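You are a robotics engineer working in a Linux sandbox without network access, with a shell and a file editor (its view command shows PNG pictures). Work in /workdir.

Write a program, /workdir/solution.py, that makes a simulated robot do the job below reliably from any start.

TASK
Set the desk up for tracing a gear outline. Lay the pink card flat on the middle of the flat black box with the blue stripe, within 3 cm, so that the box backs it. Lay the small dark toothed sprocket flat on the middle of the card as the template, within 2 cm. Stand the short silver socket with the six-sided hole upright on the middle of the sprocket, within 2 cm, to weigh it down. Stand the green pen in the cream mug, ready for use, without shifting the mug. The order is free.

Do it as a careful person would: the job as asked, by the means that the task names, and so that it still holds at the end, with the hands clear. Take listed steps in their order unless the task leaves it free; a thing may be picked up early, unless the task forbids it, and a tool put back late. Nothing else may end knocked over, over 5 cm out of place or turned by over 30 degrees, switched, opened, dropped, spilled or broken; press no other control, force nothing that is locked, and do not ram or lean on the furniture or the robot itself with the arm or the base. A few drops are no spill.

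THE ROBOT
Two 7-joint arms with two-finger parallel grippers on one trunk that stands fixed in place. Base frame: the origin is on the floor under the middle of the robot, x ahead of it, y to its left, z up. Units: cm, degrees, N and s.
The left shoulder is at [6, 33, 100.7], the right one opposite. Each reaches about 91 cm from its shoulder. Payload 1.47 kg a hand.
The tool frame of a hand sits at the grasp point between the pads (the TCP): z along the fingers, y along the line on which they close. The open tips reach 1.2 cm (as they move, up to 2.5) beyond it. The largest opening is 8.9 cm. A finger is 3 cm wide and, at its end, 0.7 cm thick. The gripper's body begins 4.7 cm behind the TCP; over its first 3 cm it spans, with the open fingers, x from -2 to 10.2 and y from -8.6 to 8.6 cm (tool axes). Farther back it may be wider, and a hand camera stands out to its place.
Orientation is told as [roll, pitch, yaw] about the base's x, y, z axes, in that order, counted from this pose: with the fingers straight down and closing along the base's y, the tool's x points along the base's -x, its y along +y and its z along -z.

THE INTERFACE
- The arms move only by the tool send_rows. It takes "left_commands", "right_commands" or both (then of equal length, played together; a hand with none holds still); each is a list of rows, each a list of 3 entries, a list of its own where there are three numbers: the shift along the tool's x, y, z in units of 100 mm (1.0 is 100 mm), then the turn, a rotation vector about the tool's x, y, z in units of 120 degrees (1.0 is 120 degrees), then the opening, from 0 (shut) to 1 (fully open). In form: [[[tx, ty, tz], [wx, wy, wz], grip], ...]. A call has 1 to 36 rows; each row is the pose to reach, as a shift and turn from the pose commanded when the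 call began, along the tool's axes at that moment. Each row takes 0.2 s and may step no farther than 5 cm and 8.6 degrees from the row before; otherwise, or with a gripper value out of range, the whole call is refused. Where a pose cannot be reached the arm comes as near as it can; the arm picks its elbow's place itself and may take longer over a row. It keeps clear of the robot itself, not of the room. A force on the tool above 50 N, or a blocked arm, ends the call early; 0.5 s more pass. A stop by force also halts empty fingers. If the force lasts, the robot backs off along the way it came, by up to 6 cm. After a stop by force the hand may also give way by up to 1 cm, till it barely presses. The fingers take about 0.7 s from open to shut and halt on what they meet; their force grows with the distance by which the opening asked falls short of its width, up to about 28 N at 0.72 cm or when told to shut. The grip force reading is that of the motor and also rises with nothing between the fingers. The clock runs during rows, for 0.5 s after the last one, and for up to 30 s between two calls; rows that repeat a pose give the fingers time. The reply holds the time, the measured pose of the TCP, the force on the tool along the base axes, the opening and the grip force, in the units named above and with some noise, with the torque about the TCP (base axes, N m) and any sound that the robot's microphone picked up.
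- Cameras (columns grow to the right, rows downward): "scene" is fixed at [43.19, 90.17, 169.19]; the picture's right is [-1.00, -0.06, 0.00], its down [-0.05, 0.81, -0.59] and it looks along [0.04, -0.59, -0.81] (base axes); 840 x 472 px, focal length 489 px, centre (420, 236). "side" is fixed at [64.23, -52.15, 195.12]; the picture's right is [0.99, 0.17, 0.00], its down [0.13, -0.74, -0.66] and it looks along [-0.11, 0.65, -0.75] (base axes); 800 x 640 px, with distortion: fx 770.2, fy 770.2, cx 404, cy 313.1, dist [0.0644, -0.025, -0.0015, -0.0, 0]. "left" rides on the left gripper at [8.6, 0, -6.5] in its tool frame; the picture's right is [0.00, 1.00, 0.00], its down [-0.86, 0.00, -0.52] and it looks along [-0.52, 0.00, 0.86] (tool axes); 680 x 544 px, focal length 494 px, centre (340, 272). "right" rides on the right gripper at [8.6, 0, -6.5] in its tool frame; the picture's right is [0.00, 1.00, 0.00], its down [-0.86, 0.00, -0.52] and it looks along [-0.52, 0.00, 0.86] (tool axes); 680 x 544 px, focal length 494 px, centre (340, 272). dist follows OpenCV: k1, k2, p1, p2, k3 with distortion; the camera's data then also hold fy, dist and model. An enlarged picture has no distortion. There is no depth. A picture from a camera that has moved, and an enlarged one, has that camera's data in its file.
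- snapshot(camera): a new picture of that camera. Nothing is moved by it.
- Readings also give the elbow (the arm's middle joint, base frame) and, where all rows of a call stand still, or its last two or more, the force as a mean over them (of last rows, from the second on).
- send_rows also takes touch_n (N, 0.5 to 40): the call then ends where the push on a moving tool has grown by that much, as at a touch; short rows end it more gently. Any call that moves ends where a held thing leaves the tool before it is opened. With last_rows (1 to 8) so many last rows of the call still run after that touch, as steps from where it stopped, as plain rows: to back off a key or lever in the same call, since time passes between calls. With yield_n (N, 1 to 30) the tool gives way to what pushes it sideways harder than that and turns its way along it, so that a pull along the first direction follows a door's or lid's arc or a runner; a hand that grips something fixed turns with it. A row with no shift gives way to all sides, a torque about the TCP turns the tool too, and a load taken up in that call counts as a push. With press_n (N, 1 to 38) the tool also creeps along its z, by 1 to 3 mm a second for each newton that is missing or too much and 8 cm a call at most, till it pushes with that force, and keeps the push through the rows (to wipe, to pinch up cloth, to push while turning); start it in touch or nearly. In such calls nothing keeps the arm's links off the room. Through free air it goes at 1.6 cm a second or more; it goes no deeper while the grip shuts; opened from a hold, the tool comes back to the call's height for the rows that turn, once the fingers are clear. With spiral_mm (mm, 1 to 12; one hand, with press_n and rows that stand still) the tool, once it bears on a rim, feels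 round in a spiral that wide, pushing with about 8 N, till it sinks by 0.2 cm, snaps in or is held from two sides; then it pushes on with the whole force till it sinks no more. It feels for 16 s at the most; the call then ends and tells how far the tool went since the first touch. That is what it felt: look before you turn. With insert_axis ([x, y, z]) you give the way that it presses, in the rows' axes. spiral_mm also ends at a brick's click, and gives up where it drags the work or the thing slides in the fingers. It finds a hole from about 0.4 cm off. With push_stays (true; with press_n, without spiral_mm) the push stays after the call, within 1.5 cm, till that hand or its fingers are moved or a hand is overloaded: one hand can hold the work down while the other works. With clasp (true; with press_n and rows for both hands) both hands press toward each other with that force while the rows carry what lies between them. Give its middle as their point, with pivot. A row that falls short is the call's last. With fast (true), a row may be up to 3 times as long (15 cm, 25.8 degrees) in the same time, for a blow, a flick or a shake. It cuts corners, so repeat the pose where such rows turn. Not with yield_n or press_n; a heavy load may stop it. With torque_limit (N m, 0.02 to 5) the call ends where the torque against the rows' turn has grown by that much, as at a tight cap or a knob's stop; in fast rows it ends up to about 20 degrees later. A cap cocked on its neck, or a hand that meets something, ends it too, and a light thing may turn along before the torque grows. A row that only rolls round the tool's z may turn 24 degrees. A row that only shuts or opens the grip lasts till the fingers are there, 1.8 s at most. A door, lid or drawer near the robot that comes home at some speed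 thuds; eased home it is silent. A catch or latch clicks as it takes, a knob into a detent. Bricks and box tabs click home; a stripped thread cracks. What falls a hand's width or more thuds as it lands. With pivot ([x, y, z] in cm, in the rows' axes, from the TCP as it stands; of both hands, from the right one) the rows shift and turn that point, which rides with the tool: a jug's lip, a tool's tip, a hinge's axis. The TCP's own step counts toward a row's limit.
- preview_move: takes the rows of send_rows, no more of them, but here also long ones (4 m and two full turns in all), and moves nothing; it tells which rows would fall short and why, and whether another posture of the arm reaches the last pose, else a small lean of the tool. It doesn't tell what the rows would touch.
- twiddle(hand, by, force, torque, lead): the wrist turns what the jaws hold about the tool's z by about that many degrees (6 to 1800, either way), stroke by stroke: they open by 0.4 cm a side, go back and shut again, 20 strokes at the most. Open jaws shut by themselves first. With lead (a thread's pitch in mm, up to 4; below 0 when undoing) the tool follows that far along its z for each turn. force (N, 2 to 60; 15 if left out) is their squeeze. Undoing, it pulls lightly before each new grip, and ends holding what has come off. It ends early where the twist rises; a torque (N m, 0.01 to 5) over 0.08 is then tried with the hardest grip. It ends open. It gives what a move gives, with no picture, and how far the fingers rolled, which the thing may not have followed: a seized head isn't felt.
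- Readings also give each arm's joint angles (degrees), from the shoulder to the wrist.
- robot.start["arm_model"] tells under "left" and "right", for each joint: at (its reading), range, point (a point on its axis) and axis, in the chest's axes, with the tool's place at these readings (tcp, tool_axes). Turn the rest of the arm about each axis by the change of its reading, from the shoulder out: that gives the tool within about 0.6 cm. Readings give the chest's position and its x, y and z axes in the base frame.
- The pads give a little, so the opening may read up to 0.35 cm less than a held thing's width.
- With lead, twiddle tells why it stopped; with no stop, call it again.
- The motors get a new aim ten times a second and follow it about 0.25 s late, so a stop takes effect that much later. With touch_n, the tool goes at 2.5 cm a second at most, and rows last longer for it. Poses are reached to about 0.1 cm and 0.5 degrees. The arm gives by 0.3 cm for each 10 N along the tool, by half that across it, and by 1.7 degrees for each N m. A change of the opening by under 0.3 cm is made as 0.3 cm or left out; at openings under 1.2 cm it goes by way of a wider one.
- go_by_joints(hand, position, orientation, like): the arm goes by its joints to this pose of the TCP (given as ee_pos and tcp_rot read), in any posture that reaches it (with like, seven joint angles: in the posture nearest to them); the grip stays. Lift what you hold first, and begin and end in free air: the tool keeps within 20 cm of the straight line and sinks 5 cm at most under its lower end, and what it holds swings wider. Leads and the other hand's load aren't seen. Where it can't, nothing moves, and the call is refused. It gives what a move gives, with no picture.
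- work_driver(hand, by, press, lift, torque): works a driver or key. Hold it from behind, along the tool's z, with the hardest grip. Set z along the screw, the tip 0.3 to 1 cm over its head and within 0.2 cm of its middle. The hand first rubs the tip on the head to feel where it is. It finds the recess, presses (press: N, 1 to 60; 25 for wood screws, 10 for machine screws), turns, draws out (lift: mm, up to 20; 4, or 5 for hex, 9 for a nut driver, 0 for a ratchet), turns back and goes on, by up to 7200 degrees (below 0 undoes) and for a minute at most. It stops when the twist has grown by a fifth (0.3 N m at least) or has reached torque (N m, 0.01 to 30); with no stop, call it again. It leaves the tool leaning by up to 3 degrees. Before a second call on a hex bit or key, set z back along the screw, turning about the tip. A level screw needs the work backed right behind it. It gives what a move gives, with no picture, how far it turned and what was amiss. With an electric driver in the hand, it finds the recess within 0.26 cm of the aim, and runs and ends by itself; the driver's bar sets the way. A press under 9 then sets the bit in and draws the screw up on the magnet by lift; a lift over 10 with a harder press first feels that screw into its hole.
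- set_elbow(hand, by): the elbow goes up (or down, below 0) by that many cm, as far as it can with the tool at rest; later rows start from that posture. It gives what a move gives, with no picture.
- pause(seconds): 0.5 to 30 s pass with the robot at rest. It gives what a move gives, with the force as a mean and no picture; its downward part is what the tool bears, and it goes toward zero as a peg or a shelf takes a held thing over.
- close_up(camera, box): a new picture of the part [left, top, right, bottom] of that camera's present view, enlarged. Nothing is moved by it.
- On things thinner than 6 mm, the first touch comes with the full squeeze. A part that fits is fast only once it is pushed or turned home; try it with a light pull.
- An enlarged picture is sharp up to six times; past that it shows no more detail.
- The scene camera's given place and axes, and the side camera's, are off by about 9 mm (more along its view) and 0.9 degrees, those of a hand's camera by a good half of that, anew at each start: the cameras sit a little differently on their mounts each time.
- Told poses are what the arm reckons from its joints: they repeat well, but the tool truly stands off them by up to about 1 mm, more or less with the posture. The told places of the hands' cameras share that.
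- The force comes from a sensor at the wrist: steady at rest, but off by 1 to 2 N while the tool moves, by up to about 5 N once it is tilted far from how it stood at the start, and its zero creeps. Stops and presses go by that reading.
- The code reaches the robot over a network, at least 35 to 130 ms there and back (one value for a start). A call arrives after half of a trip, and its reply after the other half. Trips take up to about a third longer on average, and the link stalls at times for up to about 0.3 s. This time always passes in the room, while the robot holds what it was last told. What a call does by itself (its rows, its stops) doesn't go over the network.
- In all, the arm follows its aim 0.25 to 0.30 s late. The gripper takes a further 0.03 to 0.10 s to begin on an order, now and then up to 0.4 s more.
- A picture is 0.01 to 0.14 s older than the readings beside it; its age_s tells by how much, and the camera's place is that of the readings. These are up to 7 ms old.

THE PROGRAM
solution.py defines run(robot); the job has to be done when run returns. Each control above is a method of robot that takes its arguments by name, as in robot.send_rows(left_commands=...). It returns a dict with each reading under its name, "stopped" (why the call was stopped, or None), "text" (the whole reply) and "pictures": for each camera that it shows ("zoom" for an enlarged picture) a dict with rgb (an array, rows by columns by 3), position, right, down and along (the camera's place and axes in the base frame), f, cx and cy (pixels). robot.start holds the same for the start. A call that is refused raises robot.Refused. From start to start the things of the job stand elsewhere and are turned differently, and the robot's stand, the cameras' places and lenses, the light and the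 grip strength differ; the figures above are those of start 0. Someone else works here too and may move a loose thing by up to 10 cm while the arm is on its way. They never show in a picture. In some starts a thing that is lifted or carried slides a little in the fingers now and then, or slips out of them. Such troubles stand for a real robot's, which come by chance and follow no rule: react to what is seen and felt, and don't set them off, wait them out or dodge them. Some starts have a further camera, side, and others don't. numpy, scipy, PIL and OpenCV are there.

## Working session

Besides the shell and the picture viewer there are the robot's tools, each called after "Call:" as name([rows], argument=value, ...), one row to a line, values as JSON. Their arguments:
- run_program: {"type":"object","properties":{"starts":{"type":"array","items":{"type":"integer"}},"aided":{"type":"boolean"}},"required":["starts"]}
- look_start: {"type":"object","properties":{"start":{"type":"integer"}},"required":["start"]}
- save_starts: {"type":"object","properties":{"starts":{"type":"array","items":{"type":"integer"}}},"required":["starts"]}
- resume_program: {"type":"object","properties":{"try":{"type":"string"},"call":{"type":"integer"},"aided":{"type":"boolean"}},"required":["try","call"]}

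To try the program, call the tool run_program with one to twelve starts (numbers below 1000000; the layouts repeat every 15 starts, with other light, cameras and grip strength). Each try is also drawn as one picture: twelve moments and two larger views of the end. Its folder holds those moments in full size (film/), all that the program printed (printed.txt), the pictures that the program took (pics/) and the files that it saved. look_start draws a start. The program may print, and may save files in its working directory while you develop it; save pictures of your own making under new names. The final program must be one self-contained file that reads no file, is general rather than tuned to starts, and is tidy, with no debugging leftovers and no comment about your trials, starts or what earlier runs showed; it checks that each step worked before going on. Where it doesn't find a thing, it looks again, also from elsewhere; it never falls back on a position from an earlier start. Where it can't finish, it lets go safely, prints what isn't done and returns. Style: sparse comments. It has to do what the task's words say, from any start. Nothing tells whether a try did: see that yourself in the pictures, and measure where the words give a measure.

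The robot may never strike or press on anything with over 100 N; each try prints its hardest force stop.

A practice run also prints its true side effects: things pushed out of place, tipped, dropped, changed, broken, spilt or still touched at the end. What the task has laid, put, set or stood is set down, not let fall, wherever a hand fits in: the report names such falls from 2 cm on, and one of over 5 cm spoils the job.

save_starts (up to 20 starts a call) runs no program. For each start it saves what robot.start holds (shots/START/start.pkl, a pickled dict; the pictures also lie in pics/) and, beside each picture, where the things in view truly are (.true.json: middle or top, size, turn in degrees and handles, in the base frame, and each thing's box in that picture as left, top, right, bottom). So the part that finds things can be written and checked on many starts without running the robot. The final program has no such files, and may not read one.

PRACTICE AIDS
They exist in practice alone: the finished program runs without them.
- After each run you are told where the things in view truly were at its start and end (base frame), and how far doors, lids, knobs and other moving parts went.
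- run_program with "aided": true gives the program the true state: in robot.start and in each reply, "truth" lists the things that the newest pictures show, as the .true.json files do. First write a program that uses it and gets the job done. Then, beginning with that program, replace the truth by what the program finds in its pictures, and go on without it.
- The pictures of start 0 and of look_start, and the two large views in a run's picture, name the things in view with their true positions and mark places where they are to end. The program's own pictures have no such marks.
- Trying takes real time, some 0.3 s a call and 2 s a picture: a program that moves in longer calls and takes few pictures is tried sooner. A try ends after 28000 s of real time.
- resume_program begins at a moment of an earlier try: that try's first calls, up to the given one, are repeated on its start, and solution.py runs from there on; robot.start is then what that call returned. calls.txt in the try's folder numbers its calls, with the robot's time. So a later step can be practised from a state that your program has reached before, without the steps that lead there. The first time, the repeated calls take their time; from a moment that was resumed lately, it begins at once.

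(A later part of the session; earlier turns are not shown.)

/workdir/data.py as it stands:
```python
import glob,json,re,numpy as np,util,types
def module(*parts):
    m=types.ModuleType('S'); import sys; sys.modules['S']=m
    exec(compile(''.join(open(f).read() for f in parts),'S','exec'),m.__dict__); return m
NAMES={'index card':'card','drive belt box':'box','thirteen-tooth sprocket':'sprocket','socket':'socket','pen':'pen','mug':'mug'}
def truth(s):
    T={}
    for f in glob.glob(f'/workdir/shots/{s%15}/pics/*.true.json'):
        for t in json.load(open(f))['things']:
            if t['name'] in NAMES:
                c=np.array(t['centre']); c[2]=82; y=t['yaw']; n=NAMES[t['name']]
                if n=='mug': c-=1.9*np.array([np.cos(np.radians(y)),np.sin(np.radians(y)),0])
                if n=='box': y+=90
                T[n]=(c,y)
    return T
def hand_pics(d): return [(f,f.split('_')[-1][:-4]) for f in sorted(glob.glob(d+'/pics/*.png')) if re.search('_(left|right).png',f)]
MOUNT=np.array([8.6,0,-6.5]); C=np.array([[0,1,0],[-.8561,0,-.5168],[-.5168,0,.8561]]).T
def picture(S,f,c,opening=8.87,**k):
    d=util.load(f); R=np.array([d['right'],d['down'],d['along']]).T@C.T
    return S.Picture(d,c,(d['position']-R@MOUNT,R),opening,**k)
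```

```bash
cd /workdir && cat src/30_camera.py src/40_find.py
```

```text
# ---------------------------------------------------------------- cameras

BEHIND = -1e4


def ramp(values, zero, one):
    return np.clip((values - zero) / (one - zero), 0, 1).astype(np.float32)


def tones(rgb):
    """Log brightness, warmth (red over blue) and greenness of each pixel."""
    red, green, blue = cv2.split(np.log(cv2.GaussianBlur(rgb.astype(np.float32), (0, 0), 0.8) + 3))
    return cv2.merge([green, red - blue, green - (red + blue) / 2])


class Picture:
    """A hand camera's picture, as maps of colours told apart from the desk's brown."""

    def __init__(self, data, camera, pose, opening, desk_tone=None, load=None):
        self.camera = camera
        self.rgb = np.ascontiguousarray(data["rgb"], np.uint8)
        self.told_eye = np.array(data["position"], float)
        self.told_axes = Rotation.from_matrix(np.array([data["right"], data["down"], data["along"]]).T).as_matrix()
        self.lens = np.array([[data["f"], 0, data["cx"] - 0.5], [0, data["f"], data["cy"] - 0.5], [0, 0, 1]])
        self.pose, self.opening, self.load = pose, opening, load
        self.set_mount(np.zeros(6))
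        self.mask_hand(0.7)

        raw = tones(self.rgb)
        some = raw[::4, ::4].reshape(-1, 3)
        brown = some[(some[:, 1] > 0.42) & (np.abs(some[:, 2] - 0.1) < 0.1)]
        self.desk_tone = np.median(brown, 0) if len(brown) > 1500 or desk_tone is None else desk_tone
        light, warm, green = cv2.split(raw - self.desk_tone)
        cool, blue, pink = ramp(warm, -0.12, -0.26), ramp(warm, -0.9, -1.2), ramp(green, -0.14, -0.26)
        pink *= ramp(light, -0.8, -0.5) * (1 - blue)
        leafy = ramp(green, 0.09, 0.2)
        dark = np.maximum(cool * ramp(light, -0.1, -0.35), ramp(light, -1.0, -1.3)) * (1 - pink)
        self.maps = {
            "light": light, "shade": -light, "cool": cool, "pink": pink, "blue": blue, "green": leafy,
            "dark": dark * (1 - blue) * (1 - leafy),
            "black or blue": np.maximum(dark, blue),
            "grey": ramp(warm, -0.15, -0.3) * (1 - blue) * (1 - pink) * (1 - leafy),
            "cream": ramp(warm, -0.05, -0.13) * ramp(warm, -0.55, -0.4) * ramp(light, -0.2, 0.1) * (1 - pink),
            "desk": ramp(np.abs(warm), 0.2, 0.12) * ramp(np.abs(green), 0.09, 0.05) * ramp(light, -1.3, -1.0),
        }

    def mask_hand(self, margin):
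        tcp, tool = self.pose
        reach, pad = tip_reach(self.opening), self.opening / 2
        shapes = [np.array(list(itertools.product(
            (-1.5 - margin, 1.5 + margin), (side * (pad - margin), side * (pad + thickness + margin)), (-3.5, end + margin))))
            for side in (1, -1) for thickness, end in ((0.7, reach), (1.4, reach - 1.0))]
        if self.load is not None:
            corners = np.vstack([np.eye(3), -np.eye(3)])
            shapes.append((self.load[:, None, :3] + corners * (self.load[:, None, 3:] + 0.5)).reshape(-1, 3))
        self.unblocked = np.ones(self.rgb.shape[:2], np.uint8)
        for shape in shapes:
            pixels = self.pixels(tcp + shape @ tool.T)
            pixels = np.clip(pixels[pixels[:, 0] != BEHIND], -5000, 5000)
            if len(pixels) > 2:
                cv2.fillConvexPoly(self.unblocked, cv2.convexHull(pixels.astype(np.int32)), 0)

    def set_mount(self, mount):
        self.eye = self.told_eye + self.told_axes @ mount[:3]
        self.axes = self.told_axes @ turn(mount[3:], 1.0)

    def pixels(self, points):
        seen = (points - self.eye) @ self.axes
        depth = seen[..., 2:]
        return np.where(depth > 1, seen[..., :2] / np.maximum(depth, 1) * self.lens.diagonal()[:2] + self.lens[:2, 2], BEHIND)

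    def rays(self, pixels):
        flat = (pixels - self.lens[:2, 2]) / self.lens.diagonal()[:2]
        rays = np.concatenate([flat, np.ones_like(flat[..., :1])], -1) @ self.axes.T
        return rays / norm(rays)[..., None]

    def on_level(self, pixels, z):
        rays = self.rays(np.asarray(pixels, float))
        return self.eye + rays * (z - self.eye[2]) / np.minimum(rays[..., 2:], -0.02)

    def sample(self, image, points, nearest=False):
        """Values of an image of this picture's size where the points appear; zero outside it."""
        at = self.pixels(points).astype(np.float32).reshape(-1, 2)
        padded = np.pad(at, ((0, -len(at) % 256), (0, 0))).reshape(-1, 256, 2)
        values = cv2.remap(image, padded, None, cv2.INTER_NEAREST if nearest else cv2.INTER_LINEAR)
        return values.reshape(-1, *image.shape[2:])[:len(at)].reshape(*points.shape[:-1], *image.shape[2:])


def closest_points(eyes, rays):
    """For pairs of rays (2, n, 3): the midpoints where they pass each other and their miss in radians."""
    base, normal = eyes[1] - eyes[0], np.cross(*rays)
    reach = [(np.cross(base, ray) * normal).sum(1) / ((normal ** 2).sum(1) + 1e-9) for ray in rays[::-1]]
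    middle = (eyes[0] + rays[0] * reach[0][:, None] + eyes[1] + rays[1] * reach[1][:, None]) / 2
    return middle, (base * normal).sum(1) / (norm(normal) + 1e-9) / np.maximum(np.hypot(*reach), 10.0)


class Calibration:
    """How each hand camera truly sits on its mount, and the desk's height, from features seen twice."""

    def __init__(self, pictures):
        self.pictures = pictures
        features = [self._features(picture) for picture in pictures]
        matches = []
        for i, j in itertools.combinations(range(len(pictures)), 2):
            (at, codes, bare), (other_at, other_codes, other_bare) = features[i], features[j]
            if min(len(at), len(other_at)) > 2 and norm(pictures[i].eye - pictures[j].eye) > 6:
                matches += [((i, j), (at[best.queryIdx], other_at[best.trainIdx]),
                             bare[best.queryIdx] and other_bare[best.trainIdx])
                            for best, second in cv2.BFMatcher().knnMatch(codes, other_codes, k=2)
                            if best.distance < 0.75 * second.distance]
        if len(matches) < 40:
            raise Setback("too little was seen twice to find the desk")
        owners, pixels, self.bare = (np.array(part) for part in zip(*matches))
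        self.owners, self.pixels = owners.T, pixels.transpose(1, 0, 2)
        self.values = np.zeros(12)
        for gate, noise in ((0.04, 0.006), (0.012, 0.002), (0.005, 0.0012)):
            self._adjust(gate, noise)
        heights = np.sort(self._meet(self.values)[0][self._on_desk(), 2])
        crowd = np.searchsorted(heights, heights + 0.8) - np.searchsorted(heights, heights - 0.8)
        if crowd.max(initial=0) < 8:
            raise Setback("the desk's top was not found")
        self.level = float(np.median(heights[np.abs(heights - heights[crowd.argmax()]) < 1.2]))

    @staticmethod
    def _features(picture):
        """Keypoints, their descriptors and whether each lies on the bare desk."""
        grey = cv2.GaussianBlur(cv2.cvtColor(picture.rgb, cv2.COLOR_RGB2GRAY), (0, 0), 0.8)
        bare = (cv2.blur(picture.maps["desk"], (15, 15)) > 0.85).astype(np.uint8)
        light = cv2.GaussianBlur(picture.maps["light"], (0, 0), 1.5)
        stains = np.clip(128 + 700 * (light - cv2.GaussianBlur(light, (0, 0), 14)), 0, 255).astype(np.uint8)
        at, codes, flags = [], [], []
        for image, flag in ((cv2.createCLAHE(2.0, (4, 4)).apply(grey), False), (stains, True)):
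            keys, found = cv2.SIFT_create(900, contrastThreshold=0.015).detectAndCompute(
                image, picture.unblocked * (bare == flag))
            if keys:
                at += [key.pt for key in keys]
                codes += list(found)
                flags += [flag] * len(keys)
        return np.array(at) - 0.25, np.array(codes), flags

    def mount(self, side):
        return self.values[:6] if side == "left" else self.values[6:]

    def _meet(self, values):
        eyes, rays = np.empty((2, *self.owners.shape, 3))
        for i, picture in enumerate(self.pictures):
            picture.set_mount(values[:6] if picture.camera == "left" else values[6:])
            mine = self.owners == i
            eyes[mine], rays[mine] = picture.eye, picture.rays(self.pixels[mine])
        return closest_points(eyes, rays)

    def _on_desk(self):
        points, miss = self._meet(self.values)
        return self.bare & (np.abs(miss) < 0.005) & (points[:, 2] > 50)

    def _adjust(self, gate, noise, flat=None, level=0.0):
        kept = np.abs(self._meet(self.values)[1]) < gate
        spread = np.tile([0.4, 0.4, 0.6, 0.5, 0.5, 0.5], 2)

        def misfits(values):
            points, miss = self._meet(values)
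            off = [] if flat is None else (points[flat, 2] - level) / 0.3
            return np.concatenate([np.arcsinh(2 * np.concatenate([miss[kept] / noise, off])) / 2, 2 * values / spread])

        self.values = optimize.least_squares(misfits, self.values).x
        self._meet(self.values)

    def pin_level(self, level):
        """Refine the mounts with the desk's height as it was felt."""
        flat = self._on_desk() & (np.abs(self._meet(self.values)[0][:, 2] - self.level) < 1.5)
        self._adjust(0.005, 0.0012, flat, level)
        self.level = level


# ---------------------------------------------------------------- finding things

@dataclass
class Cue:
    """Pairs of points on a thing, between which one of the named maps should fall by its step."""
    steps: dict
    inner: np.ndarray
    outer: np.ndarray
    weight: float = 1.0


def across(points, normals, widths):
    return tuple(np.concatenate([points + sign * width * normals for width in widths]) for sign in (-1, 1))


def circle(radius, z, count=24):
    normals = along(np.arange(count) * 360.0 / count)
    return normals * radius + Z * z, normals


def rectangle(length, width, z, counts):
    points, normals = [], []
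    for sign in (1, -1):
        for normal, run, out, span, count in ((Y, X, width, length, counts[0]), (X, Y, length, width, counts[1])):
            points += [sign * normal * out / 2 + run * t * span + Z * z for t in np.linspace(-0.44, 0.44, count)]
            normals += [sign * normal] * count
    return np.array(points), np.array(normals)


def cues(name, eye=None, coarse=False):
    """What a thing looks like. With the eye in its own frame, its outline follows the sides in view."""
    length, width, height = SIZES[name]

    def outline(points, normals):
        if eye is None:
            return points, normals
        return np.where((((eye - points) * normals).sum(1) > 0)[:, None], points * [1, 1, 0], points), normals

    if name == "card":
        return [Cue({"pink": 1}, *across(*rectangle(length, width, height, (6, 6)), [1.0] if coarse else [0.15, 0.6]))]
    if name == "box":
        slant = np.array([1.0, 0.457, 0.0]) / np.hypot(1, 0.457)
        spine = np.array([[-2.1 - 0.457 * y, y, height] for y in (-6.0, -5.3, -4.6, 0.0, 4.6, 5.3, 6.0)])
        stripe = across(np.vstack([spine + 1.68 * slant, spine - 1.68 * slant]), np.repeat([slant, -slant], 7, 0),
                        [1.0] if coarse else [0.2, 0.6])
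        sides = across(*outline(*rectangle(length, width, height, (8, 8))), [2.5] if coarse else [0.2, 0.8])
        return [Cue({"dark": 1, "black or blue": 1}, *sides, weight=2.0), Cue({"blue": 1}, *stripe)]
    if name == "pen":
        def flanks(xs):
            spine = np.array([[x, 0, 0.5] for x in xs])
            return (np.vstack([spine, spine] if coarse else [spine + Y * 0.25, spine - Y * 0.25]),
                    np.vstack([spine + Y * 1.1, spine - Y * 1.1]))
        ends = np.array([[end + way * gap, 0, 0.85]
                         for gap in (-0.2, -0.7, 0.2, 0.7) for end, way in ((1.9, 1), (-6.1, -1))])
        return [Cue({"green": 1}, *flanks([-5.4, -4.2, -3, -2, -0.4, 1.2]), weight=2.0),
                Cue({"green": 1}, ends[:4], ends[4:]), Cue({"dark": 1}, *flanks([2.6, 3.6, 4.6]))]
    if name == "sprocket":
        steel, teeth = {"grey": 1, "shade": 0.4}, np.arange(13) * 360.0 / 13
        disc = Cue(steel, circle(2.5, height, 13)[0], circle(4.2, height / 2, 13)[0])
        notches = [np.vstack([along(angles) * radius for radius in radii]) + Z * height / 2 for angles, radii in
                   ((teeth, (3.1, 3.4)), (teeth + 180 / 13, (3.2, 3.45)))]
        return [disc] if coarse else [disc, Cue(steel, *notches, weight=2.0)]
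    if name == "socket":
        # Its top mirrors whatever is above it.
        flats = along(np.arange(6) * 60.0 + 30)
        spots = np.vstack([flats * 1.39 + np.cross(Z, flats) * t + Z * height for t in (-0.4, 0, 0.4)])
        top = Cue({"grey": 1, "cool": 1, "light": 0.5},
                  *(circle(radius, height, 16)[0] for radius in ((1.7, 2.7) if coarse else (1.85, 2.35))))
        hole = Cue({"light": 0.15, "shade": 0.3, "blue": 0.5}, *across(spots, -np.tile(flats, (3, 1)), [0.17]))
        return [top] if coarse else [top, hole]
    rim, normals = circle(3.73, height)
    gap = 0.7 if coarse else 0.5
    return [Cue({"light": 0.25}, np.vstack([rim, rim]), np.vstack([rim + gap * normals, rim - gap * normals])),
            Cue({"cream": 1}, rim, circle(7.5, height)[0], weight=0.5)]


# Key colour, its distance from the middle at most, grid, yaw period, yaw step, least score.
SEARCH = {
    "box": ("blue", 6.0, 1.5, 360.0, 10.0, 0.72),
    "card": ("pink", 4.0, 1.0, 180.0, 12.0, 0.76),
    "pen": ("green", 1.0, 0.4, 360.0, 6.0, 0.76),
    "sprocket": ("grey", 1.5, 0.6, 360.0 / 13, None, 0.75),
    "socket": ("cool", 1.5, 0.4, 60.0, None, 0.76),
    "mug": ("cream", 4.5, 0.35, 0.0, None, 0.66),
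}
STACK = ("box", "card", "sprocket", "socket")


def rate(picture, marks, feet, yaws):
    """For each pose: how well the cues hold where they can be seen, and the share that can be seen."""
    east, north = along(yaws)[:, None], along(yaws + 90)[:, None]
    total, seen, weights = 0.0, 0.0, sum(cue.weight for cue in marks)
    for cue in marks:
        local = np.vstack([cue.inner, cue.outer])
        points = feet[:, None] + local[:, :1] * east + local[:, 1:2] * north + local[:, 2:] * Z
        layers = [picture.unblocked.astype(np.float32)] + [picture.maps[key] / step for key, step in cue.steps.items()]
        inner, outer = np.split(picture.sample(cv2.merge(layers), points), 2, 1)
        visible = np.minimum(inner[..., 0], outer[..., 0]) > 0.99
        falls = np.clip((inner - outer)[..., 1:], -0.5, 1) * visible[..., None]
        total = total + cue.weight / weights * falls.mean(1).max(-1)
        seen = seen + cue.weight / weights * visible.mean(1)
    return total / np.maximum(seen, 0.05), seen


def merit(score, seen):
    return score * seen + 0.35 * (1 - seen)


def refine(picture, thing, span):
    """The best-fitting pose near the given one, and the share of the thing that is in view."""
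    period, stride = SEARCH[thing.name][3:5]
    swing = stride or period / 2
    steps = np.linspace(-1, 1, 7)
    while span > 0.08:
        moves = np.array(list(itertools.product(steps, steps, steps if period else [0.0])))
        feet, yaws = thing.foot + moves * [span, span, 0], thing.yaw + moves[:, 2] * swing
        score, seen = rate(picture, cues(thing.name, thing.local(picture.eye)), feet, yaws)
        worth = merit(score, seen)
        near_best = worth > worth.max() - 0.004
        middle = moves[near_best].mean(0)
        best = np.flatnonzero(near_best)[norm(moves[near_best] - middle).argmin()]
        thing = Thing(thing.name, feet[best], float(yaws[best]), float(score[best]))
        span, swing = span * 0.45, swing * 0.5
    return thing, float(seen[best])


def support(room, name, points):
    """Height of what the named thing would rest on with its middle at each point."""
    heights = np.full(points.shape[:-1], room.level)
    below = STACK[:STACK.index(name)] if name in STACK else ("box",) * (name == "pen")
    for other in below:
        if other in room.things:
            thing = room.things[other]
            heights = np.where(thing.covers(points), np.maximum(heights, thing.top[2]), heights)
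    return heights


def detect(picture, room, name, least_seen=0.7, expected=None):
    """The named thing as this picture shows it, or None. A fit where it is expected may be weaker."""
    colour, reach, grid, period, stride, least = SEARCH[name]
    xs, ys = np.arange(room.front - 0.5, room.back, grid), np.arange(*room.ends, grid)
    feet = np.stack([*np.meshgrid(xs, ys), np.zeros((len(ys), len(xs)))], -1)
    feet[..., 2] = support(room, name, feet)
    keyed = picture.sample(picture.maps[colour] * picture.unblocked, feet + Z * SIZES[name][2]) > 0.5
    feet = feet[ndimage.maximum_filter(keyed, 2 * int(reach / grid) + 1)]
    if name != "mug" and "mug" in room.things:
        feet = feet[~room.things["mug"].covers(feet)]
    if not len(feet):
        return None
    yaws = np.arange(0, period, stride) if stride else np.zeros(1)
    marks = cues(name, coarse=True)
    worth = np.array([merit(*rate(picture, marks, feet, np.full(len(feet), yaw))) for yaw in yaws])
    fits = []
    for _ in range(4):
        turned, spot = np.unravel_index(worth.argmax(), worth.shape)
        if worth[turned, spot] < 0.3:
            break
        fits.append(refine(picture, Thing(name, feet[spot], yaws[turned]), max(0.6, 1.6 * grid)))
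        close = norm(feet - feet[spot]) < 3.0
        worth[np.ix_(np.abs(wrap(yaws - yaws[turned], period or 360)) < 40, close)] = -1

    def credit(thing):
        if not expected:
            return 0.0
        # Seen in part, the box looks alike end for end.
        alike = 0.06 * (np.cos(np.radians(thing.yaw - expected.yaw)) - 1) * (name == "box")
        return 0.12 * (apart(thing.foot, expected.foot) < 1.5) + alike

    fits = [(merit(thing.score, seen), thing) for thing, seen in fits
            if thing.score + credit(thing) > least and seen >= least_seen]
    if not fits:
        return None
    score, thing = max(fits, key=lambda fit: fit[0] + credit(fit[1]))
    if name == "mug":
        thing.yaw = handle_bearing(picture, thing)
    return replace(thing, score=float(score))


def handle_bearing(picture, mug):
    angles = np.arange(0, 360, 5.0)
    spine = mug.foot + np.stack([along(angles) * r + Z * z for r, z in ((5, 8.3), (5.8, 8.3), (6.6, 7.8))], 1)
    aside = along(angles + 90)[:, None] * 1.8
    light, left, right = (picture.sample(picture.maps["light"], spine + side * aside) for side in (0, 1, -1))
    ridge = np.clip(light - left, -0.3, 0.3) + np.clip(light - right, -0.3, 0.3)
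    return float(angles[(ridge + picture.sample(picture.maps["cream"], spine)).mean(1).argmax()])


def green_within_rim(picture, mug):
    """The area of the mug's mouth, in square cm, that shows green."""
    spots = np.stack(np.meshgrid(*[np.arange(-3.9, 4, 0.1)] * 2, 0.0), -1).reshape(-1, 3)
    green = picture.sample(picture.maps["green"] * picture.unblocked, mug.top + spots[norm(spots) < 3.9])
    return float((green > 0.5).sum() * 0.01)


def desk_mask(picture):
    return (cv2.blur(picture.maps["desk"], (3, 3)) > 0.5).astype(np.uint8) * picture.unblocked


def measure_desk(room, pictures):
    """Set the desk's front edge, back and ends from where the pictures show its top."""
    cell = 0.2
    xs, ys = np.arange(15, 120, cell), np.arange(-90, 95, 1.0)
    plane = np.stack([*np.meshgrid(xs, ys), np.full((len(ys), len(xs)), room.level)], -1)
    tops, fronts = [], []
    for picture in pictures:
        top = ndimage.binary_opening(picture.sample(desk_mask(picture), plane, True), np.ones((3, 11)))
        seen = ndimage.minimum_filter(picture.sample(picture.unblocked, plane, True), (3, 21)) > 0
        tops.append(top)
        first = top.argmax(1)
        rows = top.any(1) & seen[np.arange(len(ys)), first] & (xs[first] < picture.eye[0])
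        fronts += list(xs[first[rows]] - cell / 2)
    labels, _ = ndimage.label(np.any(tops, 0))
    if not labels.any() or len(fronts) < 15:
        raise Setback("the desk's front edge was not found")
    top = labels == np.bincount(labels[labels > 0]).argmax()
    rows = np.flatnonzero(top.sum(1) * cell > 8)
    fronts = np.array(fronts)
    room.front = float(np.median(fronts[fronts < np.percentile(fronts, 25) + 1.5]))
    room.back = float(np.percentile(xs[len(xs) - 1 - top[rows, ::-1].argmax(1)], 80))
    room.ends = (float(ys[rows[0]] - 3), float(ys[rows[-1]] + 3))


def map_clutter(room, pictures):
    """Whatever else stands on the desk: the columns of space through which no picture has seen its top."""
    xs, ys = np.arange(room.front + 1, room.back - 1.5), np.arange(*room.ends)
    plane = np.stack([*np.meshgrid(xs, ys), np.full((len(ys), len(xs)), room.level)], -1)
    if room.heights is None:
        room.heights = np.full(plane.shape[:2], 35)
    for thing in room.things.values():
        room.heights[thing.covers(plane, 2.0 if thing.name == "mug" else 1.2)] = 0
    if "mug" in room.things:
        room.heights[norm(plane - room.things["mug"].place(5.8 * X)) < 3.0] = 0
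    for picture in pictures:
        mask = cv2.morphologyEx(desk_mask(picture), cv2.MORPH_CLOSE, np.ones((7, 7), np.uint8)) * picture.unblocked
        for height in range(room.heights.max()):
            room.heights[(room.heights > height) & (picture.sample(mask, plane + Z * height, True) > 0)] = height
    heights = ndimage.grey_opening(room.heights, (2, 2))
    room.clutter = cKDTree(np.vstack([plane[heights > height] + Z * (height + 0.5) for height in range(35)] + [-100 * Z]))
```

```bash
cd /workdir && cat dev.sh lg.sh exp/dbg.py exp/full.py off.py t9.py fake.py; ls; ls runs 2>/dev/null | tail
```

```text
#!/bin/bash
cd /workdir; cat src/*.py exp/dbg.py exp/${1:-full}.py > solution.py; python3 -m pyflakes solution.py 2>/dev/null | grep -v redefinition; python3 -c "import solution"
#!/bin/bash
# lg.sh run from-pattern [width] [keep-thing]
K=${4:-NONE}
sed -n "/$2/,\$p" runs/$1/log.txt | python3 -c "
import sys,re
for l in sys.stdin:
    l=l.rstrip()
    if l.startswith('>> sight') or re.match(r'<< \w+ \S+s *$',l): continue
    m=re.match(r'(\d+ snapshot \w+) (.*)',l)
    if m: l=m[1]+' '+' | '.join(p for p in m[2].split(' | ') if re.match('$K',p))
    l=re.sub(r'STOP stopped in (row \d+).*force on the tool changed.*',r'TOUCH \1',l)
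    l=re.sub(r'Thing\(name=|foot=array','',l); l=re.sub(r'(\d\.\d\d)\d{3,}',r'\1',l).replace(' {} ',' ')
    print(l[:${3:-200}])
"

# ---- development only
import time as _time
np.set_printoptions(precision=2,suppress=True,linewidth=220)
_LOG=[]
def log(*a):
    with open('log.txt','a') as f: print(*a,file=f)
class Spy:
    def __init__(s,r): s.r=r; s.start=r.start; s.Refused=r.Refused; s.n=0; s.truth={}; s.upd(r.start)
    def upd(s,rep):
        for t in rep.get('truth') or []: s.truth[t['name']]=t
    def __getattr__(s,k):
        f=getattr(s.r,k)
        def g(**kw):
            s.n+=1
            try: rep=f(**kw)
            except s.Refused as e: log(s.n,k,'REFUSED',e,np.round(kw.get('like',0))); raise
            s.upd(rep)
            h=kw.get('hand') or ('left' if 'left_commands' in kw else 'right' if 'right_commands' in kw else kw.get('camera'))
            o={a:b for a,b in kw.items() if not a.endswith('commands') and a not in('position','orientation','like','hand','camera')}
            if k in('snapshot','close_up'):
                log(s.n,k,h,' | '.join('%s %s y%s t%s'%(t['name'].split()[-1],t['centre'],t['yaw'],t['tilt']) for t in rep.get('truth') or [] if 'yaw' in t and 'binder' not in t['name']))
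            elif k=='pause': log(s.n,'pause',kw)
            else: log(s.n,'t%.1f'%rep['time'],k[:5],h,len(kw.get(h+'_commands',[])),o,rep[h+'_ee_pos'],rep[h+'_tcp_rot'],'F',rep[h+'_ft_force'],'op',rep[h+'_opening'],rep[h+'_finger_force'],'q',np.round(rep[h+'_joint angles']).astype(int).tolist(),'STOP '+rep['stopped'] if rep['stopped'] else '',('like %s %s'%(np.round(kw['like']).astype(int).tolist(),np.round(kw['position'],1))) if 'like' in kw and (rep['stopped'] or abs(np.array(kw['like'])-rep[h+'_joint angles']).max()>4) else '')
            return rep
        return g
def _trace(cls,name,show=lambda r:''):
    f=getattr(cls,name)
    def g(self,*a,**k):
        t=_time.process_time(); log('>>',name,*[x for x in a if isinstance(x,(str,Thing))])
        try: r=f(self,*a,**k)
        except Setback as e: log('!!',name,e); raise
        log('<<',name,'%.1fs'%(_time.process_time()-t),show(r)); return r
    setattr(cls,name,g)
def _ap(a): return 'cost %.1f z%s q%s'%(a.cost,a.poses[-1][1][:,2],np.round(a.joints).astype(int).tolist())
def _plan(r): return r and (r[-2].side,_ap(r[-1]))
for _n in('sight','search'): _trace(Job,_n,str)
for _n in('plan_grasp','plan_pinch'): _trace(Job,_n,_plan)
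for _n in('survey','stand_pen','lay','stack','slide','grasp','bring_to_edge','shift','nudge','draw_out','set_aside','set_down','lay_down','recover','check','put_down','note_slip','let_go','advance'): _trace(Job,_n)
_trace(Job,'_feel_desk',str)
def guarded(f):
    def run(robot):
        import traceback
        try: f(Spy(robot))
        except Exception as e: log(traceback.format_exc()); print('ENDED BY',repr(e)[:150])
    return run
_gw=green_within_rim
def green_within_rim(p,m): r=_gw(p,m); log('green',r); return r
run=guarded(run)
import glob,pickle,numpy as np,data,fake,cv2,time
from scipy.spatial import cKDTree
np.set_printoptions(precision=1,suppress=True,linewidth=200)
S=data.module(*sorted(glob.glob('src/*.py')))
def job(n):
    d=pickle.load(open(glob.glob(f'runs/01[89]_start{n}/room.pkl')[0],'rb'))
    R=fake.Fake(n,S); R.start['pictures']={}
    J=S.Job(R); r=J.room
    r.level,r.front,r.back,r.ends,r.heights=d['level'],d['front'],d['back'],d['ends'],d['heights']
    for k,(f,y,s) in d['things'].items(): J.note(S.Thing(k,f,y,s))
    for k,(c,y) in data.truth(n).items():
        if k not in J.things: J.note(S.Thing(k,np.array([c[0],c[1],r.level]),y))
    S.map_clutter(r,[])
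    for a in J.arms: R.set(a.side,a.resting); a.readings.update(R.st); a.commanded=a.pose
    J.calibration=True
    return J,R
K=3
def px(p): p=np.atleast_2d(p); return np.c_[(75-p[:,1])*K,(100-p[:,0])*K].astype(np.int32)
def draw(J,n=''):
    r=J.room; H=np.zeros((80,150)); q=r.clutter.data[:-1]; q=q[(np.abs(q[:,1])<74)&(q[:,0]<99)]
    np.maximum.at(H,((100-q[:,0]).astype(int),(75-q[:,1]).astype(int)),q[:,2]-82+5)
    im=cv2.resize(cv2.applyColorMap((H*6).astype(np.uint8),cv2.COLORMAP_JET),None,fx=K,fy=K,interpolation=0)
    for t in r.things.values(): cv2.polylines(im,[px(t.outline())],True,(255,255,255))
    cv2.polylines(im,[px(np.array([[r.front,r.ends[0]],[r.front,r.ends[1]],[r.back,r.ends[1]],[r.back,r.ends[0]]]))],True,(128,128,128))
    cv2.putText(im,str(n),(4,235),0,.6,(255,255,255),2)
    return im
from off import *
import sys
def pipeline(J,R,n,name,onto):
    thing,below=J.things[name],J.things[onto]; f0=thing.foot[:2]
    def go(arm,ap,what):
        t=time.time(); k=len(R.log)
        try: arm.go(ap); r='%d hops'%(len(R.log)-k)
        except S.Setback as e: r='FAIL '+str(e)
        out.append('%s %s c%.0f %s %.0fs'%(what,arm.side[0],ap.cost,r,time.time()-t)); return 'FAIL' not in r
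    def follow(arm,poses):
        q=arm.joints[None]
        for p,Rm in poses: q,_=arm.chain.solve(q,p[None],Rm[None],20)
        R.set(arm.side,q[0]); arm.readings.update(R.st)
    def slide(arm,ap,th):
        if go(arm,ap,'slide%d'%np.degrees(np.arccos(min(1,-ap.poses[1][1][2,2])))):
            follow(arm,ap.poses); J.note(S.replace(th,foot=th.foot+(ap.poses[-2][0]-ap.poses[1][0])*[1,1,0])); out.append(str(J.things[name].foot[:2]))
    def shift(arm,ap,th):
        if go(arm,ap,'shift'):
            follow(arm,ap.poses); J.note(S.replace(th,foot=th.foot+(ap.poses[-2][0]-ap.poses[2][0])*[1,1,0])); out.append(str(J.things[name].foot[:2]))
    J.shift=shift; J.slide=slide; out=[]; t0=time.time()
    for _ in range(9):
        thing=J.things[name]
        plan=thing.foot[0]<J.room.front+1.6 and J.plan_pinch(thing,below)
        if not plan:
            try: J.bring_to_edge(thing,below)
            except S.Setback as e: out.append('FAIL '+str(e)); break
            continue
        _,arm,p=plan; R.st[arm.side+'_opening']=3.6; arm.readings.update(R.st)
        if not go(arm,p,'pinch'): continue
        follow(arm,p.poses); del J.things[name]; R.st[arm.side+'_opening']=.4; arm.readings.update(R.st); arm.take(thing,p.poses[1]); arm.held_width=0
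        go(arm,arm.rank(J.layings(thing,p.poses[1],below.top,below.yaw))[0],'lay'); arm.held=arm.load=None
        break
    J.note(S.replace(thing,foot=below.top,yaw=below.yaw))
    print(n,name,f0,' | '.join(out),'total %.0fs'%(time.time()-t0),flush=True)
for n in map(int,sys.argv[1:]):
    J,R=job(n); del J.things['pen']; J.room.pen_in_mug=True
    pipeline(J,R,n,'card','box'); pipeline(J,R,n,'sprocket','card')
"""Kinematic stand-in for the robot, for checking plans offline."""
import pickle,json,glob,numpy as np
from scipy.spatial.transform import Rotation as Rot
class Refused(Exception): pass
class Fake:
    Refused=Refused
    def __init__(s,n,S):
        s.S=S; s.start=pickle.load(open(f'/workdir/shots/{n}/start.pkl','rb')); s.st={k:v for k,v in s.start.items() if k not in('pictures','arm_model')}
        s.ch={h:S.Chain(s.start,h) for h in('left','right')}; s.log=[]
    def set(s,h,q):
        p,R=(a[0] for a in s.ch[h].forward(q)[:2]); s.st[h+'_joint angles']=list(q); s.st[h+'_ee_pos']=list(p); s.st[h+'_tcp_rot']=list(Rot.from_matrix(R@s.S.FINGERS_DOWN).as_euler('xyz',degrees=True))
    def go_by_joints(s,hand,position,orientation,like):
        d=abs(np.array(like)-s.st[hand+'_joint angles']).max(); s.st['time']+=.7+d/50; s.set(hand,np.array(like)); s.log.append(('hop',hand,np.round(like))); return dict(s.st,stopped=None)
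    def snapshot(s,camera): return dict(s.st,pictures={})
data.py
dev.sh
ds.py
ed.py
ev.py
ev2.py
exp
fake.py
lg.sh
m.png
mont.py
o1.txt
o2.txt
off.py
ov.py
pc.py
pics
runs
shots
solution.py
src
src_bak1
src_bak2
src_bak3
start0
summ.py
t1.py
t10.py
t11.py
t12.py
t13.py
t14.py
t15.py
t2.py
t3.py
t4.py
t5.py
t6.py
t7.py
t8.py
t9.py
util.py
v
v6.png
021_start9
022_start14
022_start6
022_start7
023_start14
024_start14
025_start14
026_start14
027_start14
028_start14
```

```bash
cd /workdir && cat exp/ko.py; grep -m6 -i "short\|in reach" runs/024_start14/log.txt | cut -c1-600; ls runs/024_start14; python3 - <<'EOF'
import data
for n in range(15):
    t=data.truth(n); print(n,{k:([round(x,1) for x in c[:2]],round(y)) for k,(c,y) in t.items()})
EOF
```

```text
@guarded
def run(robot):
    import pickle,re
    raw=robot.r
    job=Job(robot); room=job.room; room.level=90.; room.clutter=cKDTree([-100*Z]); room.front=25.
    out=[]
    for arm in job.arms[::-1]:
        o=arm.other; s=-arm.sign
        for j1 in (30,0,60):
            q=o.resting.copy(); q[0]*=j1/30
            arm.park(); o.travel(q)
            for roll in (90,-90):
                pose=np.array([38.,0,106]),aim(0,90,roll)
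                ap=arm.rank([Approach([pose],3.6)])[0]; arm.travel(ap.joints)
                origin,frame=arm.commanded
                for h,x,z in itertools.product((-30,0,30),(0,7,14,21),(83,90,97,104,111)):
                    tool=aim(h,90,roll); ys=np.arange(2,26,0.75)
                    pts=[np.array([14,0,104.])]+[np.array([x,s*y,z]) for y in ys]
                    rows=[[(frame.T@(p+24.7*tool[:,2]-origin)/10).tolist(),(Rotation.from_matrix(frame.T@tool).as_rotvec(degrees=True)/120).tolist(),0.4] for p in pts]
                    t=raw.preview_move(**{arm.side+'_commands':rows})['text']
                    m=re.search(r'\(row (\d+): ([^;]*)',t)
                    out.append((arm.side,j1,roll,h,x,z,ys[max(0,int(m[1])-2)] if m else 99,m[2] if m else '',arm.joints,t))
                pickle.dump(out,open('ko.pkl','wb'))
        arm.park(); o.park()
calls.txt
film
film.png
ko.pkl
log.txt
pics
printed.txt
solution.py
0 {'card': ([np.float64(44.9), np.float64(35.1)], -86), 'box': ([np.float64(67.9), np.float64(38.4)], 91), 'sprocket': ([np.float64(66.8), np.float64(3.9)], -155), 'socket': ([np.float64(83.3), np.float64(29.1)], 174), 'pen': ([np.float64(39.1), np.float64(-1.5)], 55), 'mug': ([np.float64(41.0), np.float64(64.8)], -86)}
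1 {'card': ([np.float64(30.6), np.float64(0.2)], -86), 'box': ([np.float64(56.3), np.float64(-16.7)], -86), 'sprocket': ([np.float64(36.9), np.float64(-27.3)], 124), 'socket': ([np.float64(77.8), np.float64(3.6)], 89), 'pen': ([np.float64(33.2), np.float64(-17.1)], 26), 'mug': ([np.float64(36.3), np.float64(33.5)], -152)}
2 {'card': ([np.float64(38.1), np.float64(2.9)], -86), 'box': ([np.float64(75.2), np.float64(1.4)], 72), 'sprocket': ([np.float64(66.8), np.float64(-22.9)], -48), 'socket': ([np.float64(79.3), np.float64(31.7)], 18), 'pen': ([np.float64(47.7), np.float64(-0.2)], -81), 'mug': ([np.float64(49.0), np.float64(26.9)], 58)}
3 {'card': ([np.float64(39.5), np.float64(-17.6)], -86), 'box': ([np.float64(60.7), np.float64(-3.9)], 73), 'sprocket': ([np.float64(61.6), np.float64(-28.9)], 37), 'socket': ([np.float64(80.4), np.float64(4.6)], -49), 'pen': ([np.float64(33.9), np.float64(-2.1)], -125), 'mug': ([np.float64(59.8), np.float64(35.8)], -173)}
4 {'card': ([np.float64(66.4), np.float64(37.5)], -86), 'box': ([np.float64(62.9), np.float64(-7.9)], -69), 'sprocket': ([np.float64(41.9), np.float64(-15.8)], -56), 'socket': ([np.float64(66.7), np.float64(23.3)], 70), 'pen': ([np.float64(43.1), np.float64(9.7)], 52), 'mug': ([np.float64(38.0), np.float64(43.8)], -134)}
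5 {'card': ([np.float64(55.2), np.float64(21.5)], -86), 'box': ([np.float64(49.6), np.float64(4.4)], 173), 'sprocket': ([np.float64(47.8), np.float64(-34.0)], 86), 'socket': ([np.float64(57.4), np.float64(33.4)], 121), 'pen': ([np.float64(46.9), np.float64(-13.1)], -132), 'mug': ([np.float64(56.8), np.float64(45.5)], 167)}
6 {'card': ([np.float64(29.5), np.float64(8.1)], -86), 'box': ([np.float64(64.0), np.float64(7.1)], -10), 'sprocket': ([np.float64(44.4), np.float64(-37.9)], -117), 'socket': ([np.float64(64.6), np.float64(42.2)], 127), 'pen': ([np.float64(45.1), np.float64(7.4)], 94), 'mug': ([np.float64(53.4), np.float64(44.3)], -149)}
7 {'card': ([np.float64(47.6), np.float64(-12.8)], -86), 'box': ([np.float64(70.1), np.float64(-9.6)], -24), 'sprocket': ([np.float64(45.4), np.float64(-36.0)], 95), 'socket': ([np.float64(58.6), np.float64(7.4)], -112), 'pen': ([np.float64(56.4), np.float64(-33.5)], 92), 'mug': ([np.float64(42.8), np.float64(34.3)], -35)}
8 {'card': ([np.float64(41.8), np.float64(28.6)], -86), 'box': ([np.float64(77.4), np.float64(18.6)], -1), 'sprocket': ([np.float64(49.9), np.float64(-13.9)], -51), 'socket': ([np.float64(78.5), np.float64(50.7)], -91), 'pen': ([np.float64(49.7), np.float64(-1.7)], 16), 'mug': ([np.float64(58.5), np.float64(52.6)], -49)}
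9 {'card': ([np.float64(33.9), np.float64(32.2)], -86), 'box': ([np.float64(69.1), np.float64(2.2)], 150), 'sprocket': ([np.float64(82.6), np.float64(-18.5)], -48), 'socket': ([np.float64(76.2), np.float64(36.3)], -26), 'pen': ([np.float64(42.6), np.float64(-3.4)], 50), 'mug': ([np.float64(59.4), np.float64(35.0)], -97)}
10 {'card': ([np.float64(33.8), np.float64(27.7)], -86), 'box': ([np.float64(71.1), np.float64(14.9)], -42), 'sprocket': ([np.float64(80.0), np.float64(-14.9)], -32), 'socket': ([np.float64(73.0), np.float64(46.1)], 112), 'pen': ([np.float64(43.5), np.float64(15.8)], -113), 'mug': ([np.float64(35.7), np.float64(47.6)], -4)}
11 {'card': ([np.float64(37.3), np.float64(-8.5)], -86), 'box': ([np.float64(74.7), np.float64(-9.5)], 59), 'sprocket': ([np.float64(58.4), np.float64(-40.0)], 119), 'socket': ([np.float64(71.0), np.float64(35.6)], -81), 'pen': ([np.float64(45.1), np.float64(-24.7)], 65), 'mug': ([np.float64(43.3), np.float64(38.5)], -29)}
12 {'card': ([np.float64(45.6), np.float64(23.9)], -86), 'box': ([np.float64(71.9), np.float64(5.1)], 6), 'sprocket': ([np.float64(65.9), np.float64(-31.7)], 133), 'socket': ([np.float64(57.0), np.float64(22.8)], -86), 'pen': ([np.float64(34.4), np.float64(8.8)], -96), 'mug': ([np.float64(38.2), np.float64(47.7)], 95)}
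13 {'card': ([np.float64(61.0), np.float64(23.1)], -86), 'box': ([np.float64(77.7), np.float64(8.4)], -76), 'sprocket': ([np.float64(79.6), np.float64(-14.4)], 40), 'socket': ([np.float64(63.8), np.float64(45.2)], -166), 'pen': ([np.float64(40.3), np.float64(2.4)], 174), 'mug': ([np.float64(44.6), np.float64(47.1)], 90)}
14 {'card': ([np.float64(28.5), np.float64(7.0)], -86), 'box': ([np.float64(71.9), np.float64(-2.3)], 265), 'sprocket': ([np.float64(39.3), np.float64(-37.5)], 140), 'socket': ([np.float64(48.0), np.float64(16.4)], -149), 'pen': ([np.float64(50.5), np.float64(-6.3)], -122), 'mug': ([np.float64(41.8), np.float64(27.0)], 72)}
```

```bash
cd /workdir && cat t14.py ed.py; grep -h -i -m3 "short" runs/02[3-8]_start14/*.txt | cut -c1-700 | head -12
```

```text
import pickle,numpy as np,itertools
o=pickle.load(open('runs/024_start14/ko.pkl','rb'))
D={r[:6]:r[6:] for r in o}
for side in('right','left'):
  for h in(-30,0,30):
    print(side,'heading',h,'  columns: j1=0 | 30 | 60, each roll +90 / -90, x=0,7,14,21')
    for z in(111,104,97,90,83):
        print(z,' | '.join(' / '.join(' '.join('%4.1f%s'%(D[side,j,r,h,x,z][0],'o' if 'other' in D[side,j,r,h,x,z][1] else '-' if D[side,j,r,h,x,z][1]=='' else 'b' if 'body' in D[side,j,r,h,x,z][1] else '?') for x in(0,7,14,21)) for r in(90,-90)) for j in(0,30,60)))
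print(set(r[7] for r in o))
def sub(f,a,b):
    f='/workdir/src/'+f if '/' not in f else f
    s=open(f).read(); assert s.count(a)==1,(f,a,s.count(a)); open(f,'w').write(s.replace(a,b))
def cut(f,a,b,new):
    "replace from the start of a up to the start of b"
    f='/workdir/src/'+f if '/' not in f else f
    s=open(f).read(); assert s.count(a)==1,(f,a,s.count(a)); i=s.index(a); j=s.index(b,i+1) if b else len(s); open(f,'w').write(s[:i]+new+s[j:])
[0. 0. 1.] right hand would fall short: row 1, 2, 3, 4, 5, 6, 7, 8, 9, 10, 11, 12 (row 1: the arm would meet the other arm; short by 1.0 cm and 0.0 degrees; no clear posture reaches the last pose from here; it does with the tool turned by [4.0, 10.0, 11.0] degrees about the base axes) ['right hand would fall short']
[1. 0. 0.] right hand would fall short: row 2, 3, 4, 5, 6, 7, 8, 9, 10, 11, 12 (row 2: the arm would meet the other arm; short by 0.4 cm and 0.0 degrees; another posture of the arm reaches the last pose) ['right hand would fall short']
[0.7 0.  0.7] right hand would fall short: row 1, 2, 3, 4, 5, 6, 7, 8, 9, 10, 11, 12 (row 1: the arm would meet the other arm; short by 1.0 cm and 0.0 degrees; no clear posture reaches the last pose from here; it does with the tool turned by [4.0, 10.0, 11.0] degrees about the base axes) ['right hand would fall short']
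```

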